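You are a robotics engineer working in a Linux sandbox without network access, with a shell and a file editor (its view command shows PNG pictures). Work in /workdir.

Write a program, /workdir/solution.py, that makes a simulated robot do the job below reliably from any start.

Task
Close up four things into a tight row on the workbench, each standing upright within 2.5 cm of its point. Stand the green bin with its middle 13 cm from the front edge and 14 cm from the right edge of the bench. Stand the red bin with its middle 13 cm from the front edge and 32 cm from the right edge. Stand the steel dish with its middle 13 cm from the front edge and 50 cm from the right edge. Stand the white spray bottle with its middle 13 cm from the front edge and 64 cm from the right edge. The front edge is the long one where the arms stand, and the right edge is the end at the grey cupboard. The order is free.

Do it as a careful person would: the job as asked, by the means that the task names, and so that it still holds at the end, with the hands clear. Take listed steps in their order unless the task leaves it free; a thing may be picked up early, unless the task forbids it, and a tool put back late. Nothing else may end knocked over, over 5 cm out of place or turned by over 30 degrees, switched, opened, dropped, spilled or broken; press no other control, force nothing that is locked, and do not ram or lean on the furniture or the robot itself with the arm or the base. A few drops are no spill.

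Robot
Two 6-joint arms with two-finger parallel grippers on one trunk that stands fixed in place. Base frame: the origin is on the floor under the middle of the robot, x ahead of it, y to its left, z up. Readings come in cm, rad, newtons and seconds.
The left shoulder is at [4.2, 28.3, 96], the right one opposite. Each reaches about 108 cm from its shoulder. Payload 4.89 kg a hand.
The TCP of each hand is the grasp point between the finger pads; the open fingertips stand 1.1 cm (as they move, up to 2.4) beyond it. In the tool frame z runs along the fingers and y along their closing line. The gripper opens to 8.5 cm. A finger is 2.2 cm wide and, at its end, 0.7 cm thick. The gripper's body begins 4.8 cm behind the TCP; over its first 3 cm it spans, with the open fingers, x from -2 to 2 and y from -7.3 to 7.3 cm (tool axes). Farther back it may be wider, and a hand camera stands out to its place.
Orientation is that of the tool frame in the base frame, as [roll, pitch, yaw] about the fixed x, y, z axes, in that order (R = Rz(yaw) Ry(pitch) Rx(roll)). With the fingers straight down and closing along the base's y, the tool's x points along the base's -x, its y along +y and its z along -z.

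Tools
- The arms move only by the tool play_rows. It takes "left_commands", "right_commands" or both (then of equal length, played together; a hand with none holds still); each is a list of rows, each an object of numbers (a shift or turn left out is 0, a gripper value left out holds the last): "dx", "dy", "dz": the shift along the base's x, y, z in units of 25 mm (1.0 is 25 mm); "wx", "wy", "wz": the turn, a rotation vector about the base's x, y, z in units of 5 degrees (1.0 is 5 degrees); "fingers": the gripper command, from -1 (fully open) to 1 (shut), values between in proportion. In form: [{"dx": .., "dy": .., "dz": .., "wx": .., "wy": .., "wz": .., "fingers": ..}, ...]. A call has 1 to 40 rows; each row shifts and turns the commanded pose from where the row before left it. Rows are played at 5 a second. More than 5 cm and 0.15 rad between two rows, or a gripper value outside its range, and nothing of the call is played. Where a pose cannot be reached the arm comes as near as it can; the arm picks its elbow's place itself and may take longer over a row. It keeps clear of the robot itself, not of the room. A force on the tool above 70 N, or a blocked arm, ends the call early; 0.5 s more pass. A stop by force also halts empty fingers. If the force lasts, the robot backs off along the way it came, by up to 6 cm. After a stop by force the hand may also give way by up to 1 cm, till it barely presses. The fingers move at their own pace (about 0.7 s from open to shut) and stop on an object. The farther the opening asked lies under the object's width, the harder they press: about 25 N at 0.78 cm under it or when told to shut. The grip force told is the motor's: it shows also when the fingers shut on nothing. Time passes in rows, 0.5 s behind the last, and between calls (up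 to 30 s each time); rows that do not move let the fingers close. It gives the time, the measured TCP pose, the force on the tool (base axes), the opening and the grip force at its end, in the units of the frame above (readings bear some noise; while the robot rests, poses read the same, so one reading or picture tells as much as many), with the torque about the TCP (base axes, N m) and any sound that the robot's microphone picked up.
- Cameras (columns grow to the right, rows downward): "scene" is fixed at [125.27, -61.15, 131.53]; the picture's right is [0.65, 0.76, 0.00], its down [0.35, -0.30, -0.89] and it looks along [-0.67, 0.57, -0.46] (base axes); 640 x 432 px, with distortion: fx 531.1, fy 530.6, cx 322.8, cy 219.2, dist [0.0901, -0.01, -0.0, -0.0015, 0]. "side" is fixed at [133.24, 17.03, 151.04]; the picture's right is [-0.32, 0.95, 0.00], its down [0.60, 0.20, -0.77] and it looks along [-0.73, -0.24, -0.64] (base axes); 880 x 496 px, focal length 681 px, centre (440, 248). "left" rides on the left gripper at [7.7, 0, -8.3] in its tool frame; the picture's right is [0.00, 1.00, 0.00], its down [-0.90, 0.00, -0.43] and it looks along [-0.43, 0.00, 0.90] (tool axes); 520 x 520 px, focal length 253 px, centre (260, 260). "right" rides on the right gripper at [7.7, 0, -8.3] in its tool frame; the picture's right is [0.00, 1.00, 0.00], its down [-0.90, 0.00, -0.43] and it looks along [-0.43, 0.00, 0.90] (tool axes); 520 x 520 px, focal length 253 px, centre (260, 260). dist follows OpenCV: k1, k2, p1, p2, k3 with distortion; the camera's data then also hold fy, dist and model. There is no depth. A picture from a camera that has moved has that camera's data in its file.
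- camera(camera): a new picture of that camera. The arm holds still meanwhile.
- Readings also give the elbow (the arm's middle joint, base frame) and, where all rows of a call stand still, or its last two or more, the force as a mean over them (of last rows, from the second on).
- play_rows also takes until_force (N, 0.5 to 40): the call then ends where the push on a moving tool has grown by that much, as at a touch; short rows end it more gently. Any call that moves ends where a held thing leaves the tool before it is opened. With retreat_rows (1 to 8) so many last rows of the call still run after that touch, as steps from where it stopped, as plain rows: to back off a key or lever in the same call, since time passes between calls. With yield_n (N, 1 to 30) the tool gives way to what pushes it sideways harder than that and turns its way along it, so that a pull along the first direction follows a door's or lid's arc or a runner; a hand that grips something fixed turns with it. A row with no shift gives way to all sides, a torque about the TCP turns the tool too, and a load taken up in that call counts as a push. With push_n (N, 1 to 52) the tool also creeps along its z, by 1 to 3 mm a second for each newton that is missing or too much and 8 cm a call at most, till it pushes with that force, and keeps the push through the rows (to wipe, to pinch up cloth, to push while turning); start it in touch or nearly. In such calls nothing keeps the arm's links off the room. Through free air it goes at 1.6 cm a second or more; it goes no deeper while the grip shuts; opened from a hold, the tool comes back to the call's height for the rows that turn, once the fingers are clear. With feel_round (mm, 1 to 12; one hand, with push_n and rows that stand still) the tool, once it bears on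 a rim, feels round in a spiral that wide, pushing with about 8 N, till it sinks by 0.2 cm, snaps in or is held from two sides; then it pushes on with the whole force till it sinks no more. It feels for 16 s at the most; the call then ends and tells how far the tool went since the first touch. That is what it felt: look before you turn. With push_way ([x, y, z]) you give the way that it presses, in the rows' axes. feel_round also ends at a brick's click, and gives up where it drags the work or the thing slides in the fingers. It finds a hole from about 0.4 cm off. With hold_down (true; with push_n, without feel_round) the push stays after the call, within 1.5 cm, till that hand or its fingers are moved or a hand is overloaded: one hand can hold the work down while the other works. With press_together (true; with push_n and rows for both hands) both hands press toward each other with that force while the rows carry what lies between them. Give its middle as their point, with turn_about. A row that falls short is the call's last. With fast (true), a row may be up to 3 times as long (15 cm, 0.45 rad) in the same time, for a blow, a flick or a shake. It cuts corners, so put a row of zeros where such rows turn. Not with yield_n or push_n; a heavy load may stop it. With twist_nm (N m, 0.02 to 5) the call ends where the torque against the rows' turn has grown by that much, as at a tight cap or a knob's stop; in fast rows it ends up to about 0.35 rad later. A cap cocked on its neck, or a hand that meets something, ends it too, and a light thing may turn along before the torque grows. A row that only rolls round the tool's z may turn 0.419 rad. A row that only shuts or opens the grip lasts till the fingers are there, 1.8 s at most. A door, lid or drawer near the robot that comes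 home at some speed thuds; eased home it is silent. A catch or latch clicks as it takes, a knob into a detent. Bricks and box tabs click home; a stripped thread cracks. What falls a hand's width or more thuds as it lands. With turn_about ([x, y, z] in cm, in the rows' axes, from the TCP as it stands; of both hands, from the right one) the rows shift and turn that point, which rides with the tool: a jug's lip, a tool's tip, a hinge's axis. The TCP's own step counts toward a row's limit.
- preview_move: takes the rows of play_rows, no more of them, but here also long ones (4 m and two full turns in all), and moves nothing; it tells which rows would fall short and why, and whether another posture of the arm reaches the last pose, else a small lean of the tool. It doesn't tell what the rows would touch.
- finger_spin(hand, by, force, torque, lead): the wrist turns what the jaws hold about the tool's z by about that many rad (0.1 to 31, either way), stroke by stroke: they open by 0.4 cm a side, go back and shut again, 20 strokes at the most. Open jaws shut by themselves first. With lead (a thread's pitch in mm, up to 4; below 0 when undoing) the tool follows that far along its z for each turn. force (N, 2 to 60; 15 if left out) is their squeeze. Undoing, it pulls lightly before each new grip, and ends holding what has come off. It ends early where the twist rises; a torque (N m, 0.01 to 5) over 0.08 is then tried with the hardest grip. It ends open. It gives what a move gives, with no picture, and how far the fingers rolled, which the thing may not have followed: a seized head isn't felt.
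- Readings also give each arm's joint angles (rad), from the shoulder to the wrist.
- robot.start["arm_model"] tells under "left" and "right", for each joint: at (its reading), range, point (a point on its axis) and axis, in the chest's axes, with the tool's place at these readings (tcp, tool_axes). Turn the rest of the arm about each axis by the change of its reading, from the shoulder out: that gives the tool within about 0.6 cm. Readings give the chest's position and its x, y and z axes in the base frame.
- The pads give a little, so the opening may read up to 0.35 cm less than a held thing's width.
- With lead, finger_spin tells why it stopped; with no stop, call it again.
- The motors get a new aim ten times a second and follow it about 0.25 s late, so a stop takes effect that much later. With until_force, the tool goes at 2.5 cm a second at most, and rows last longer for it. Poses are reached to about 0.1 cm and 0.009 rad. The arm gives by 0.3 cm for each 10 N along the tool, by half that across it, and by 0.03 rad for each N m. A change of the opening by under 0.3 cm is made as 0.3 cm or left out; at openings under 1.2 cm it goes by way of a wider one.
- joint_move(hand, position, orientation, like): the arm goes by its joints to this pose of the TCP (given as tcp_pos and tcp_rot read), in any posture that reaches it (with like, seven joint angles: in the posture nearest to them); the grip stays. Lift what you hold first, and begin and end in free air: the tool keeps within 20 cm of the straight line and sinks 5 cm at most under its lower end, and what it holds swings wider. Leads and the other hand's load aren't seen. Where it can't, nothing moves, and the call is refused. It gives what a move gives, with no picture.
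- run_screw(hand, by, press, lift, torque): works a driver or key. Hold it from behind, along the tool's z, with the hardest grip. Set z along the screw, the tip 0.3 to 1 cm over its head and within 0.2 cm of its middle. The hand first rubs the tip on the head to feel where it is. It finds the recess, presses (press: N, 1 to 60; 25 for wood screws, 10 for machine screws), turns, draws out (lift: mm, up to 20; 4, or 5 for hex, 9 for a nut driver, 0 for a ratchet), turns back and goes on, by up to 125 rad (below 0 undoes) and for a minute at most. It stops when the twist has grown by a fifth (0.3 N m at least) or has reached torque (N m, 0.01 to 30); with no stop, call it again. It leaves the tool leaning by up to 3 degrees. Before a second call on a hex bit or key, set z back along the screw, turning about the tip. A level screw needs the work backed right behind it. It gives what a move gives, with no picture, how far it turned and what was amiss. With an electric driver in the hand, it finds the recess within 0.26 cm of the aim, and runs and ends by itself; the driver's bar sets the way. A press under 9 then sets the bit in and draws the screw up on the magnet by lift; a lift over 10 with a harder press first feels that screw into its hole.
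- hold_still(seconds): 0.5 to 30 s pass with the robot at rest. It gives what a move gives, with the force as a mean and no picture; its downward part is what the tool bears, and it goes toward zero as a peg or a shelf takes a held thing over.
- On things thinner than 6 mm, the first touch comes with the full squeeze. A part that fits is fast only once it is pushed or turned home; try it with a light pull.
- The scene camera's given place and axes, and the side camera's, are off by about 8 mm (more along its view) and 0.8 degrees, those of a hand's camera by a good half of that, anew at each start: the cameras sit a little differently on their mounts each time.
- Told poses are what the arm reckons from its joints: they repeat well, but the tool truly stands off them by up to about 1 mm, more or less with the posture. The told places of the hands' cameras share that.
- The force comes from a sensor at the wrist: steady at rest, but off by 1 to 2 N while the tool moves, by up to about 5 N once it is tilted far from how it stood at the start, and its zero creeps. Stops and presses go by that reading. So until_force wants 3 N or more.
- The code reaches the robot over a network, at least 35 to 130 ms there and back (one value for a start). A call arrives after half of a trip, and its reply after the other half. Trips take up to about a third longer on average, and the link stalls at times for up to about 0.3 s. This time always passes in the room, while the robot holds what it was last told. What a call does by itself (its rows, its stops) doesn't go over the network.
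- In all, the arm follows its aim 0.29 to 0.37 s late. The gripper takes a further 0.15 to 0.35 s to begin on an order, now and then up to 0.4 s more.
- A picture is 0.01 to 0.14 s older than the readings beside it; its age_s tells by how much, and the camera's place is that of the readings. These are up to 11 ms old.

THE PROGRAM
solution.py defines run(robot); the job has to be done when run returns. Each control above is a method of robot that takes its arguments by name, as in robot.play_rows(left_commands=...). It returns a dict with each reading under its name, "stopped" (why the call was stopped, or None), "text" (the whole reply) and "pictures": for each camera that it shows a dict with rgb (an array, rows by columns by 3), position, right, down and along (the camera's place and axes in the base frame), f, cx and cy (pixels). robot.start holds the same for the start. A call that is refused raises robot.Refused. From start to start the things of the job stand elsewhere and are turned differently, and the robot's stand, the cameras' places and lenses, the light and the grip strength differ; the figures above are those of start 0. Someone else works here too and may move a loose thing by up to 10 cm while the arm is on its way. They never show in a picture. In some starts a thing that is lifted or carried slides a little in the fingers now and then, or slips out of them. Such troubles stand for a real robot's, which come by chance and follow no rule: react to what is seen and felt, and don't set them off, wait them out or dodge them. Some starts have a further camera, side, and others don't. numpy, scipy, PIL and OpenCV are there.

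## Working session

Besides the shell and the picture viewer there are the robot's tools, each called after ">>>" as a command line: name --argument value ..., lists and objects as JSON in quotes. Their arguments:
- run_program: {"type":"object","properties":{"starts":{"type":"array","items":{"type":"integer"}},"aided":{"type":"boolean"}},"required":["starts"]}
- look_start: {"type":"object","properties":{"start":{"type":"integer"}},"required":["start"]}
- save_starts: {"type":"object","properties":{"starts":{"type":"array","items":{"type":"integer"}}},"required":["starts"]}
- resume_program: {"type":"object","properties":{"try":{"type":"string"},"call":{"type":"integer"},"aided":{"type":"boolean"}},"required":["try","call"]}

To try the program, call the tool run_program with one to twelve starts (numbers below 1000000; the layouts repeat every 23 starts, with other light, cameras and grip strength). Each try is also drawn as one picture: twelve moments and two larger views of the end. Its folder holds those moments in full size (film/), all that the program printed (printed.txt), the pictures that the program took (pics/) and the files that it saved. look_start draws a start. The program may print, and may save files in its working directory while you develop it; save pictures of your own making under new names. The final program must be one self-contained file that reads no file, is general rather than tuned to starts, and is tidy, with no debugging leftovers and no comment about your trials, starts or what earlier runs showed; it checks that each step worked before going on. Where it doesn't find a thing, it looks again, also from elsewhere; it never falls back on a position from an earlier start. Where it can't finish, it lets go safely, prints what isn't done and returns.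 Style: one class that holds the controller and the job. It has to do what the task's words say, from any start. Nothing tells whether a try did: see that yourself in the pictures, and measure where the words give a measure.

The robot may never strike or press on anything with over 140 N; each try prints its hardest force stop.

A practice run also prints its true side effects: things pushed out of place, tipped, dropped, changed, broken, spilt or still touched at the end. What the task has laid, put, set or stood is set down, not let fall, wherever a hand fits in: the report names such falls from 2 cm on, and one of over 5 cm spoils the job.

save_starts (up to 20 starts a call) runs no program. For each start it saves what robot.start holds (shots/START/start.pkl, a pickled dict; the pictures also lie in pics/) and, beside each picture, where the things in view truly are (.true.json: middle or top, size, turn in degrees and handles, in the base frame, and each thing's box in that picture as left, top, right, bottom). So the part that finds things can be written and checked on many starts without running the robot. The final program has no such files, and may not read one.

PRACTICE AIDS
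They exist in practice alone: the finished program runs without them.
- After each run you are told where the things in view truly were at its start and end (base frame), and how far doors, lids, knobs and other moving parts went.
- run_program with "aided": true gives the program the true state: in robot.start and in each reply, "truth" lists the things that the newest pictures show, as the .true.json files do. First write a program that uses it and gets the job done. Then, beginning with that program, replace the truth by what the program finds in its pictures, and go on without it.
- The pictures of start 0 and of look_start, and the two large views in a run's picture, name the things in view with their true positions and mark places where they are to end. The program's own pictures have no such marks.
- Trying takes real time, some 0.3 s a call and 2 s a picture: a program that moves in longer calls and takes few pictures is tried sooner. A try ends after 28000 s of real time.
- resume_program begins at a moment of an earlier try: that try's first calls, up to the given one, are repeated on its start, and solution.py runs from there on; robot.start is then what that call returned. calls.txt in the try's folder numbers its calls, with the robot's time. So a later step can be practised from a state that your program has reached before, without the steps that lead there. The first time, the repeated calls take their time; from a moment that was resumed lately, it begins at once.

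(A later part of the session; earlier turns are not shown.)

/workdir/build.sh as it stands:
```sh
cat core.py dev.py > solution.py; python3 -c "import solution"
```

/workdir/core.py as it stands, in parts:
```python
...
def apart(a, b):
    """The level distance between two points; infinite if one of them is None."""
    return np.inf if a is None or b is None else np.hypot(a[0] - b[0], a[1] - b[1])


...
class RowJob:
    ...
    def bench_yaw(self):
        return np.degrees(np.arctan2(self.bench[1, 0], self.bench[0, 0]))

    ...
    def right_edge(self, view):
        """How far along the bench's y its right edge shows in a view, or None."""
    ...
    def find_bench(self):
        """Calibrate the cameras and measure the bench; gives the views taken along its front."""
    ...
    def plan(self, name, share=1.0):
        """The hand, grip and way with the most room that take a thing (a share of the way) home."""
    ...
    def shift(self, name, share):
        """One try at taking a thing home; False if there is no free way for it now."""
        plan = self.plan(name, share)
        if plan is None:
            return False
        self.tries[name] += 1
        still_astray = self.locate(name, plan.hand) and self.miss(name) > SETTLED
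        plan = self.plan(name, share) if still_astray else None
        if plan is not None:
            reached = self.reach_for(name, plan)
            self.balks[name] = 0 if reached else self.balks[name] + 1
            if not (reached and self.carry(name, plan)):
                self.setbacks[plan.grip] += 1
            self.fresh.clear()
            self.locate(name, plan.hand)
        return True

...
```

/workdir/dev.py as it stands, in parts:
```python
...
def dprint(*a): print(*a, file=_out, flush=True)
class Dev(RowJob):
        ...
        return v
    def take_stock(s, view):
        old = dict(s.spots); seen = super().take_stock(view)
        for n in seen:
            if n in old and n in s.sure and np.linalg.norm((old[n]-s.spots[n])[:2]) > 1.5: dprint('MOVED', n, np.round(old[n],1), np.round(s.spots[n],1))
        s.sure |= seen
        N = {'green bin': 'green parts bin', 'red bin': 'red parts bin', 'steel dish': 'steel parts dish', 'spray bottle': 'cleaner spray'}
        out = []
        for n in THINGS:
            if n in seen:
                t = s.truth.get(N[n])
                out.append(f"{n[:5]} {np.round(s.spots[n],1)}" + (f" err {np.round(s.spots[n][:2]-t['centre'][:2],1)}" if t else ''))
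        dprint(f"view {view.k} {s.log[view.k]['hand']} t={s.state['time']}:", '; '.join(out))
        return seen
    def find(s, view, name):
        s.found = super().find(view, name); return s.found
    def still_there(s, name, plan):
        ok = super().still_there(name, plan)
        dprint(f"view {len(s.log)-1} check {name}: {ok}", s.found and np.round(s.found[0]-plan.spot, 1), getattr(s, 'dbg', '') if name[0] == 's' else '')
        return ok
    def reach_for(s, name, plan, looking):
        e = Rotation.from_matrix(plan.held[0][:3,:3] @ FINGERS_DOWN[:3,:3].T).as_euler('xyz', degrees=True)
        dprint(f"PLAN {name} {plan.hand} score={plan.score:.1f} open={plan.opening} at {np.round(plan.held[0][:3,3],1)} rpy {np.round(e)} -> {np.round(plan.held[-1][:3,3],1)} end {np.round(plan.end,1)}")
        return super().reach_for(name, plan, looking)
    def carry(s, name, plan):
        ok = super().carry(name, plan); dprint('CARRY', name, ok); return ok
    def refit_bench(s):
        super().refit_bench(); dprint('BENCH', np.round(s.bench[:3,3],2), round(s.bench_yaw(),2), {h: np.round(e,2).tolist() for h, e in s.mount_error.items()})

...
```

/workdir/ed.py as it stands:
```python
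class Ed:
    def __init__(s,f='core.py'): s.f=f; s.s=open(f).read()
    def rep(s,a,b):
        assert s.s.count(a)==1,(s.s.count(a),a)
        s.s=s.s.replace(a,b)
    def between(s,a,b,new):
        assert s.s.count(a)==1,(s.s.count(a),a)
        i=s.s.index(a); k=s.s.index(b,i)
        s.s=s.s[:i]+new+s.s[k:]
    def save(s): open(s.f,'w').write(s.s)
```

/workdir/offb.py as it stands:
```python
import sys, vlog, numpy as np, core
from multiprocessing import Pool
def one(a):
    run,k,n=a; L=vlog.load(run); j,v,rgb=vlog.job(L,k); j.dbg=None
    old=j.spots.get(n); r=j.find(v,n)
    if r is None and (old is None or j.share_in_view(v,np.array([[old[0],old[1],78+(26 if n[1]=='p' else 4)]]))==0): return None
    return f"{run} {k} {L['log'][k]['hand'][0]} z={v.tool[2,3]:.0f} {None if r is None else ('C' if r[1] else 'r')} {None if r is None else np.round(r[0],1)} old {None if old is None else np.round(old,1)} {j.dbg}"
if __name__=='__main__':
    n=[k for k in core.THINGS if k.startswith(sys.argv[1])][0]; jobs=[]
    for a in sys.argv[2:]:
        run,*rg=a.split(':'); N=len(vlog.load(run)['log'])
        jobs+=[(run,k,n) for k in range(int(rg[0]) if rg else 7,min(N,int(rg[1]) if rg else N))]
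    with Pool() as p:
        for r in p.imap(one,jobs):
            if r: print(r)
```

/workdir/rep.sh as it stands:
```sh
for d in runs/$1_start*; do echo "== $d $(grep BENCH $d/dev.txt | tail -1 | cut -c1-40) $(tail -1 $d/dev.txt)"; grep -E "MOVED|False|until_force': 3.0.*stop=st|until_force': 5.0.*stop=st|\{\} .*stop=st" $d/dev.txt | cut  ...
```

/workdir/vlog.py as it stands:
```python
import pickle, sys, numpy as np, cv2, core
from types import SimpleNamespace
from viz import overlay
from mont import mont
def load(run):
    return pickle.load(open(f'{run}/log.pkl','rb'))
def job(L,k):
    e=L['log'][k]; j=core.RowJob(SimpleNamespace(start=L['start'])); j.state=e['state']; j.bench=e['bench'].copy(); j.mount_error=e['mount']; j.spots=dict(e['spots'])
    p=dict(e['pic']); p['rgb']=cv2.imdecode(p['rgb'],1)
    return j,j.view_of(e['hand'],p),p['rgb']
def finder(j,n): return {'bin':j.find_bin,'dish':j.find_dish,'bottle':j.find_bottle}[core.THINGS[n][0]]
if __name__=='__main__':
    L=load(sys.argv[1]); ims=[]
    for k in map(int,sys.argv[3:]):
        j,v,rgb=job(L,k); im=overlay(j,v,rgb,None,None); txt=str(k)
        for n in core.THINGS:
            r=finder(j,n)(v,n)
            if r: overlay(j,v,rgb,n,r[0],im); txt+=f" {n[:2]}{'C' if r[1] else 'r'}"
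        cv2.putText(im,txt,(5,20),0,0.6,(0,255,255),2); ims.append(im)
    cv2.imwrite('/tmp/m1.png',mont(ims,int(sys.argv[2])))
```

```bash
cd /workdir && python3 - <<'E'
from ed import Ed
e=Ed('dev.py')
e.between('    def take_stock(s, view):','    def still_there','''    def take_stock(s, view):
        f, h = set(s.fresh), dict(s.hints); super().take_stock(view)
        dprint(f"  stock {view.k}: fresh+ {[n[:5] for n in s.fresh-f]} hints", {n[:5]: np.round(v,1).tolist() for n, v in s.hints.items() if h.get(n) is not v})
    def confirm(s, name, guess, hand):
        if guess is None: return False
        k = len(s.log); ok = super().confirm(name, guess, hand); n = len(s.log)-k
        dprint(f"view {len(s.log)-1} {s.log[-1]['hand']} t={s.state['time']} confirm {name} {ok} {'LOOKS='+str(n) if n > 1 else ''}", np.round(s.spots[name],1) if ok else np.round(guess,1), 'MOVED '+str(np.round(guess,1)) if ok and name in s.sure and apart(guess, s.spots[name]) > 1.5 else '')
        if ok: s.sure.add(name)
        return ok
    def measure_height(s, a, b):
        edges = [s.right_edge(v) for v in (a, b)]; dprint('EDGES', edges); super().measure_height(a, b)
    def find(s, view, name, expected=None):
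        s.found = super().find(view, name, expected); return s.found
''')
e.rep("s.found and np.round(s.found[0]-plan.spot, 1)","s.found[0] is not None and np.round(s.found[0]-plan.spot, 1)")
e.rep("def reach_for(s, name, plan, looking)","def reach_for(s, name, plan)")
e.rep("reach_for(name, plan, looking)","reach_for(name, plan)")
e.rep("""    def refit_bench(s):
        super().refit_bench(); dprint('BENCH', np.round(s.bench[:3,3],2), round(s.bench_yaw(),2), {h: np.round(e,2).tolist() for h, e in s.mount_error.items()})""",
"""    def find_bench(s):
        v = super().find_bench(); dprint('BENCH', np.round(s.bench[:3,3],2), round(s.bench_yaw(),2), {h: np.round(e,2).tolist() for h, e in s.mount_error.items()}); return v""")
e.save()
e=Ed('vlog.py')
e.rep("r=finder(j,n)(v,n)\n            if r:","r=j.find(v,n,j.spots.get(n))\n            if r[0] is not None:")
e.save()
e=Ed('offb.py')
e.rep("r=j.find(v,n)\n","r=j.find(v,n,old); r=None if r[0] is None else r\n")
e.save()
E
sed -i 's/MOVED|False/MOVED|LOOKS|False/' rep.sh
sh build.sh; python3 offb.py sp runs/010_start13:5:20 runs/010_start19:5:12 runs/010_start2:20:45 | cut -c1-200
```

```text
runs/010_start13 9 l z=113 r [ 70.4  17.9 -62. ] old None [8939.0, 0.84, 0.77, 1604.0, 0.79, 93.0, 0.0]
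runs/010_start13 14 l z=113 None None old [ 70.4  17.9 -62. ] [677.0, 0.72, 0.64, 0.0, 0.0, 222.0, 0.18]
runs/010_start13 15 l z=113 None None old [ 70.4  17.9 -62. ] [8132.0, 0.98, 0.0, 0.0, 0.0, 0.0, 0.0]
runs/010_start2 23 l z=114 C [65.2 64.4  0.3] old [65.2 64.7 -0.6] [6380.0, 0.94, 1.0, 1392.0, 0.89, 480.0, 0.69]
runs/010_start2 24 l z=110 r [65.1 64.2 -0.6] old [65.2 64.4  0.3] [6408.0, 0.93, 1.0, 1064.0, 0.52, 23.0, 0.0]
runs/010_start2 25 l z=114 C [65.2 64.4 -0.1] old [65.2 64.4  0.3] [6419.0, 0.96, 1.0, 1448.0, 0.87, 526.0, 0.67]
runs/010_start2 26 l z=110 C [65.1 64.2 -0.5] old [65.2 64.4 -0.1] [6338.0, 0.92, 1.0, 1059.0, 0.99, 23.0, 0.0]
runs/010_start2 27 l z=103 C [65.2 64.2  0.4] old [65.2 64.4 -0.1] [15952.0, 0.59, 1.0, 3796.0, 0.99, 36.0, 0.0]
runs/010_start2 28 l z=114 C [65.2 64.4  0.2] old [65.2 64.4 -0.1] [6430.0, 0.96, 1.0, 1452.0, 0.87, 501.0, 0.69]
runs/010_start2 29 l z=114 C [72.9 12.8 -0. ] old [72.9 13.  -0. ] [6427.0, 0.94, 0.99, 1427.0, 0.89, 497.0, 0.78]
runs/010_start2 31 r z=114 r [73.2 13.6  0.4] old [72.9 12.8 -0. ] [2792.0, 0.94, 1.0, 0.0, 0.0, 3640.0, 0.81]
runs/010_start2 32 r z=114 C [72.8 13.1 -0.8] old [72.9 12.8 -0. ] [10258.0, 0.96, 1.0, 2382.0, 0.69, 1266.0, 0.71]
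runs/010_start2 33 l z=114 C [73.  12.9 -0. ] old [72.8 13.1 -0.8] [6398.0, 0.92, 0.98, 1416.0, 0.69, 493.0, 0.7]
```

>>> run_program --starts '[19,13,20,21,22,2]'

```text
start 19: the program ran to its end; ended at 293 s after 138 calls; force stops 0; side effects: none; picture: runs/012_start19/film.png
truly, at the start (base frame, cm): green parts bin middle [70.6, -39.5, 84.2], turned -90.0 degrees; workbench middle [95.8, 84.2, 39.0], turned -90.0 degrees; red parts bin middle [68.7, -8.0, 84.2], turned -90.0 degrees; steel parts dish middle [76.5, 16.2, 80.1], turned -3.0 degrees; cleaner spray middle [69.1, 37.3, 91.5], turned 0.0 degrees; cleaner spray trigger middle [65.4, 37.3, 100.5], turned to -0.0 degrees (shut 0.0, open 20.0); tester power switch middle [92.0, -43.0, 83.8], slid to 0.0 (shut 0.0, open 1.8); test key middle [93.0, -38.5, 83.5], slid to -0.0 (shut 0.0, open 0.4)
truly, at the end (base frame, cm): green parts bin middle [73.1, -47.3, 84.3], turned -90.0 degrees; workbench middle [95.8, 84.2, 39.0], turned -90.0 degrees; red parts bin middle [73.2, -29.3, 84.3], turned -90.0 degrees; steel parts dish middle [73.3, -10.9, 80.1], turned -64.0 degrees; cleaner spray middle [73.2, 2.8, 91.5], turned 0.0 degrees; counting scale tare button middle [66.4, 62.5, 79.9], slid to -0.0 (shut 0.0, open 0.2)
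truly, parts that move: cleaner spray trigger turns from 0 (shut) to 20 (open) degrees: -0 at the start, -0 to -0 on the way, -0 at the end; tester power switch slides from 0 (shut) to 18 (open) mm: 0 at the start, 0 to 0 on the way, 0 at the end; test key slides from 0 (shut) to 4 (open) mm: -0 at the start, -0 to -0 on the way, -0 at the end; counting scale tare button slides from 0 (shut) to 2 (open) mm: -0 at the start, -0 to -0 on the way, -0 at the end; probe arm turns from -3 (shut) to 100 (open) degrees: 100 at the start, 100 to 100 on the way, 100 at the end
done: the green bin stands 0.0 cm from its point
done: the red bin stands 0.3 cm from its point
done: the steel dish stands 0.5 cm from its point
done: the spray bottle stands 0.1 cm from its point

start 13: the program ran to its end; ended at 254 s after 124 calls; force stops 0; side effects: none; picture: runs/012_start13/film.png
truly, at the start (base frame, cm): green parts bin middle [63.3, -36.3, 84.2], turned -90.0 degrees; workbench middle [90.8, 84.2, 39.0], turned -90.0 degrees; red parts bin middle [65.9, -16.7, 84.2], turned -90.0 degrees; steel parts dish middle [70.7, 19.9, 80.1], turned 89.0 degrees; cleaner spray middle [62.5, 35.9, 91.5], turned 0.0 degrees; tester power switch middle [87.0, -43.0, 83.8], slid to 0.0 (shut 0.0, open 1.8); cleaner spray trigger middle [58.8, 35.9, 100.5], turned to -0.0 degrees (shut 0.0, open 20.0); test key middle [88.0, -38.5, 83.5], slid to -0.0 (shut 0.0, open 0.4); marker pen middle [88.0, -55.0, 78.9], turned 0.0 degrees; probe arm middle [96.3, -32.5, 91.1], turned to 100.0 degrees (shut -3.0, open 100.0)
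truly, at the end (base frame, cm): green parts bin middle [68.0, -46.4, 84.3], turned -90.0 degrees; workbench middle [90.8, 84.2, 39.0], turned -90.0 degrees; red parts bin middle [68.0, -28.4, 84.3], turned -90.0 degrees; steel parts dish middle [67.8, -10.6, 80.1], turned 64.0 degrees; cleaner spray middle [67.9, 3.8, 91.5], turned 0.0 degrees; counting scale tare button middle [61.4, 62.5, 79.9], slid to -0.0 (shut 0.0, open 0.2)
truly, parts that move: tester power switch slides from 0 (shut) to 18 (open) mm: 0 at the start, 0 to 0 on the way, 0 at the end; cleaner spray trigger turns from 0 (shut) to 20 (open) degrees: -0 at the start, -0 to -0 on the way, -0 at the end; test key slides from 0 (shut) to 4 (open) mm: -0 at the start, -0 to -0 on the way, -0 at the end; probe arm turns from -3 (shut) to 100 (open) degrees: 100 at the start, 100 to 100 on the way, 100 at the end; counting scale tare button slides from 0 (shut) to 2 (open) mm: -0 at the start, -0 to -0 on the way, -0 at the end
done: the green bin stands 0.7 cm from its point
done: the red bin stands 0.3 cm from its point
done: the steel dish stands 0.4 cm from its point
done: the spray bottle stands 0.3 cm from its point

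start 20: the program ran to its end; ended at 323 s after 168 calls; force stops 0; side effects: none; picture: runs/012_start20/film.png
truly, at the start (base frame, cm): green parts bin middle [72.8, -37.0, 84.2], turned -90.0 degrees; workbench middle [90.8, 89.3, 39.0], turned -90.0 degrees; red parts bin middle [66.6, -10.9, 84.2], turned -90.0 degrees; steel parts dish middle [63.0, 28.3, 80.1], turned -1.0 degrees; cleaner spray middle [72.0, 41.5, 91.5], turned 0.0 degrees; cleaner spray trigger middle [68.4, 41.5, 100.5], turned to -0.0 degrees (shut 0.0, open 20.0); lead wire middle [82.9, 32.5, 78.2]; lead wire middle [85.9, 35.7, 78.2]; thermostat middle [83.5, 9.1, 78.9], turned 2.0 degrees; lead wire middle [89.5, 31.7, 78.2]; thermostat middle [87.3, 12.4, 78.9], turned 7.0 degrees
truly, at the end (base frame, cm): green parts bin middle [68.0, -42.1, 84.3], turned -90.0 degrees; workbench middle [90.8, 89.3, 39.0], turned -90.0 degrees; red parts bin middle [68.1, -24.2, 84.3], turned -90.0 degrees; steel parts dish middle [68.2, -5.9, 80.1], turned 8.0 degrees; cleaner spray middle [68.1, 7.8, 91.5], turned 0.0 degrees
truly, parts that move: cleaner spray trigger turns from 0 (shut) to 20 (open) degrees: -0 at the start, -0 to -0 on the way, -0 at the end; counting scale tare button slides from 0 (shut) to 2 (open) mm: -0 at the start, -0 to -0 on the way, -0 at the end; tester power switch slides from 0 (shut) to 18 (open) mm: 0 at the start, 0 to 0 on the way, 0 at the end; test key slides from 0 (shut) to 4 (open) mm: -0 at the start, -0 to -0 on the way, -0 at the end; probe arm turns from -3 (shut) to 100 (open) degrees: 100 at the start, 100 to 100 on the way, 100 at the end; top third small parts cabinet drawer slides from 0 (shut) to 125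 (open) mm: 0 at the start, 0 to 0 on the way, 0 at the end; top second small parts cabinet drawer slides from 0 (shut) to 125 (open) mm: 0 at the start, 0 to 0 on the way, 0 at the end; top right small parts cabinet drawer slides from 0 (shut) to 125 (open) mm: 0 at the start, 0 to 0 on the way, 0 at the end
done: the green bin stands 0.2 cm from its point
done: the red bin stands 0.2 cm from its point
done: the steel dish stands 0.3 cm from its point
done: the spray bottle stands 0.1 cm from its point

start 21: the program ran to its end; ended at 333 s after 164 calls; force stops 0; side effects: none; picture: runs/012_start21/film.png
truly, at the start (base frame, cm): green parts bin middle [64.4, -28.1, 84.2], turned -90.0 degrees; workbench middle [90.8, 89.2, 39.0], turned -90.0 degrees; red parts bin middle [63.5, -6.5, 84.2], turned -90.0 degrees; steel parts dish middle [68.8, 27.5, 80.1], turned -82.0 degrees; cleaner spray middle [73.0, 48.9, 91.5], turned 0.0 degrees; cleaner spray trigger middle [69.3, 48.9, 100.5], turned to -0.0 degrees (shut 0.0, open 20.0); tester power switch middle [87.0, -38.0, 83.8], slid to 0.0 (shut 0.0, open 1.8); test key middle [88.0, -33.5, 83.5], slid to -0.0 (shut 0.0, open 0.4); lead wire middle [82.9, 32.4, 78.2]; probe arm middle [96.3, -27.5, 91.1], turned to 100.0 degrees (shut -3.0, open 100.0); lead wire middle [85.9, 35.7, 78.2]; thermostat middle [83.5, 9.1, 78.9], turned 2.0 degrees; marker pen middle [88.0, -50.0, 78.9], turned 0.0 degrees; thermostat middle [87.3, 12.4, 78.9], turned 7.0 degrees; lead wire middle [89.5, 31.7, 78.2]
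truly, at the end (base frame, cm): green parts bin middle [68.1, -42.2, 84.3], turned -90.0 degrees; workbench middle [90.8, 89.2, 39.0], turned -90.0 degrees; red parts bin middle [68.0, -24.3, 84.3], turned -91.0 degrees; steel parts dish middle [68.0, -5.9, 80.1], turned -68.0 degrees; cleaner spray middle [67.7, 7.8, 91.5], turned 0.0 degrees
truly, parts that move: cleaner spray trigger turns from 0 (shut) to 20 (open) degrees: -0 at the start, -0 to -0 on the way, -0 at the end; tester power switch slides from 0 (shut) to 18 (open) mm: 0 at the start, 0 to 0 on the way, 0 at the end; test key slides from 0 (shut) to 4 (open) mm: -0 at the start, -0 to -0 on the way, -0 at the end; probe arm turns from -3 (shut) to 100 (open) degrees: 100 at the start, 100 to 100 on the way, 100 at the end; counting scale tare button slides from 0 (shut) to 2 (open) mm: -0 at the start, -0 to -0 on the way, -0 at the end
done: the green bin stands 0.1 cm from its point
done: the red bin stands 0.2 cm from its point
done: the steel dish stands 0.4 cm from its point
done: the spray bottle stands 0.1 cm from its point

start 22: the program ran to its end; ended at 437 s after 223 calls; force stops 0; side effects: none; picture: runs/012_start22/film.png
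truly, at the start (base frame, cm): green parts bin middle [72.6, -31.8, 84.2], turned -90.0 degrees; workbench middle [90.8, 89.2, 39.0], turned -90.0 degrees; red parts bin middle [68.6, -8.7, 84.2], turned -90.0 degrees; steel parts dish middle [71.6, 13.8, 80.1], turned 95.0 degrees; cleaner spray middle [69.8, 57.0, 91.5], turned 0.0 degrees; cleaner spray trigger middle [66.1, 57.0, 100.5], turned to -0.0 degrees (shut 0.0, open 20.0); test key middle [88.0, -33.5, 83.5], slid to -0.0 (shut 0.0, open 0.4); lead wire middle [82.9, 32.4, 78.2]; tester power switch middle [87.0, -38.0, 83.8], slid to 0.0 (shut 0.0, open 1.8); probe arm middle [96.3, -27.5, 91.1], turned to 100.0 degrees (shut -3.0, open 100.0); lead wire middle [85.9, 35.7, 78.2]; thermostat middle [83.5, 9.1, 78.9], turned 2.0 degrees; thermostat middle [87.3, 12.4, 78.9], turned 7.0 degrees; lead wire middle [89.5, 31.7, 78.2]; sleeve middle [89.7, -3.2, 79.9], turned -73.0 degrees; sleeve middle [91.2, -7.1, 78.5], turned 178.0 degrees
truly, at the end (base frame, cm): green parts bin middle [68.2, -42.1, 84.3], turned -90.0 degrees; workbench middle [90.8, 89.2, 39.0], turned -90.0 degrees; red parts bin middle [68.3, -24.2, 84.3], turned -90.0 degrees; steel parts dish middle [67.9, -6.3, 80.1], turned 94.0 degrees; cleaner spray middle [67.7, 7.7, 91.5], turned 0.0 degrees
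truly, parts that move: cleaner spray trigger turns from 0 (shut) to 20 (open) degrees: -0 at the start, -0 to -0 on the way, -0 at the end; test key slides from 0 (shut) to 4 (open) mm: -0 at the start, -0 to -0 on the way, -0 at the end; tester power switch slides from 0 (shut) to 18 (open) mm: 0 at the start, 0 to 0 on the way, 0 at the end; probe arm turns from -3 (shut) to 100 (open) degrees: 100 at the start, 100 to 100 on the way, 100 at the end; counting scale tare button slides from 0 (shut) to 2 (open) mm: -0 at the start, -0 to -0 on the way, -0 at the end; top second small parts cabinet drawer slides from 0 (shut) to 125 (open) mm: 0 at the start, 0 to 0 on the way, 0 at the end; top third small parts cabinet drawer slides from 0 (shut) to 125 (open) mm: 0 at the start, 0 to 0 on the way, 0 at the end; top left small parts cabinet drawer slides from 0 (shut) to 125 (open) mm: 0 at the start, 0 to 0 on the way, 0 at the end
done: the green bin stands 0.3 cm from its point
done: the red bin stands 0.4 cm from its point
done: the steel dish stands 0.3 cm from its point
done: the spray bottle stands 0.2 cm from its point

start 2: the program ran to its end; ended at 330 s after 155 calls; force stops 0; side effects: none; picture: runs/012_start2/film.png
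truly, at the start (base frame, cm): green parts bin middle [70.2, -16.9, 84.2], turned -90.0 degrees; workbench middle [95.8, 94.2, 39.0], turned -90.0 degrees; red parts bin middle [73.0, 1.0, 84.2], turned -90.0 degrees; steel parts dish middle [69.7, 24.9, 80.1], turned -6.0 degrees; cleaner spray middle [65.0, 64.2, 91.5], turned 0.0 degrees; cleaner spray trigger middle [61.3, 64.2, 100.5], turned to -0.0 degrees (shut 0.0, open 20.0); test key middle [93.0, -28.5, 83.5], slid to -0.0 (shut 0.0, open 0.4); tester power switch middle [92.0, -33.0, 83.8], slid to 0.0 (shut 0.0, open 1.8)
truly, at the end (base frame, cm): green parts bin middle [73.0, -36.9, 84.3], turned -90.0 degrees; workbench middle [95.8, 94.2, 39.0], turned -90.0 degrees; red parts bin middle [72.8, -19.0, 84.3], turned -90.0 degrees; steel parts dish middle [72.8, -1.0, 80.1], turned -9.0 degrees; cleaner spray middle [72.7, 13.0, 91.5], turned 0.0 degrees; cleaner spray trigger middle [69.1, 13.0, 100.5], turned to -0.0 degrees (shut 0.0, open 20.0)
truly, parts that move: cleaner spray trigger turns from 0 (shut) to 20 (open) degrees: -0 at the start, -0 to -0 on the way, -0 at the end; test key slides from 0 (shut) to 4 (open) mm: -0 at the start, -0 to -0 on the way, -0 at the end; tester power switch slides from 0 (shut) to 18 (open) mm: 0 at the start, 0 to 0 on the way, 0 at the end; probe arm turns from -3 (shut) to 100 (open) degrees: 100 at the start, 100 to 100 on the way, 100 at the end; counting scale tare button slides from 0 (shut) to 2 (open) mm: -0 at the start, -0 to -0 on the way, -0 at the end
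done: the green bin stands 0.3 cm from its point
done: the red bin stands 0.2 cm from its point
done: the steel dish stands 0.2 cm from its point
done: the spray bottle stands 0.1 cm from its point
```

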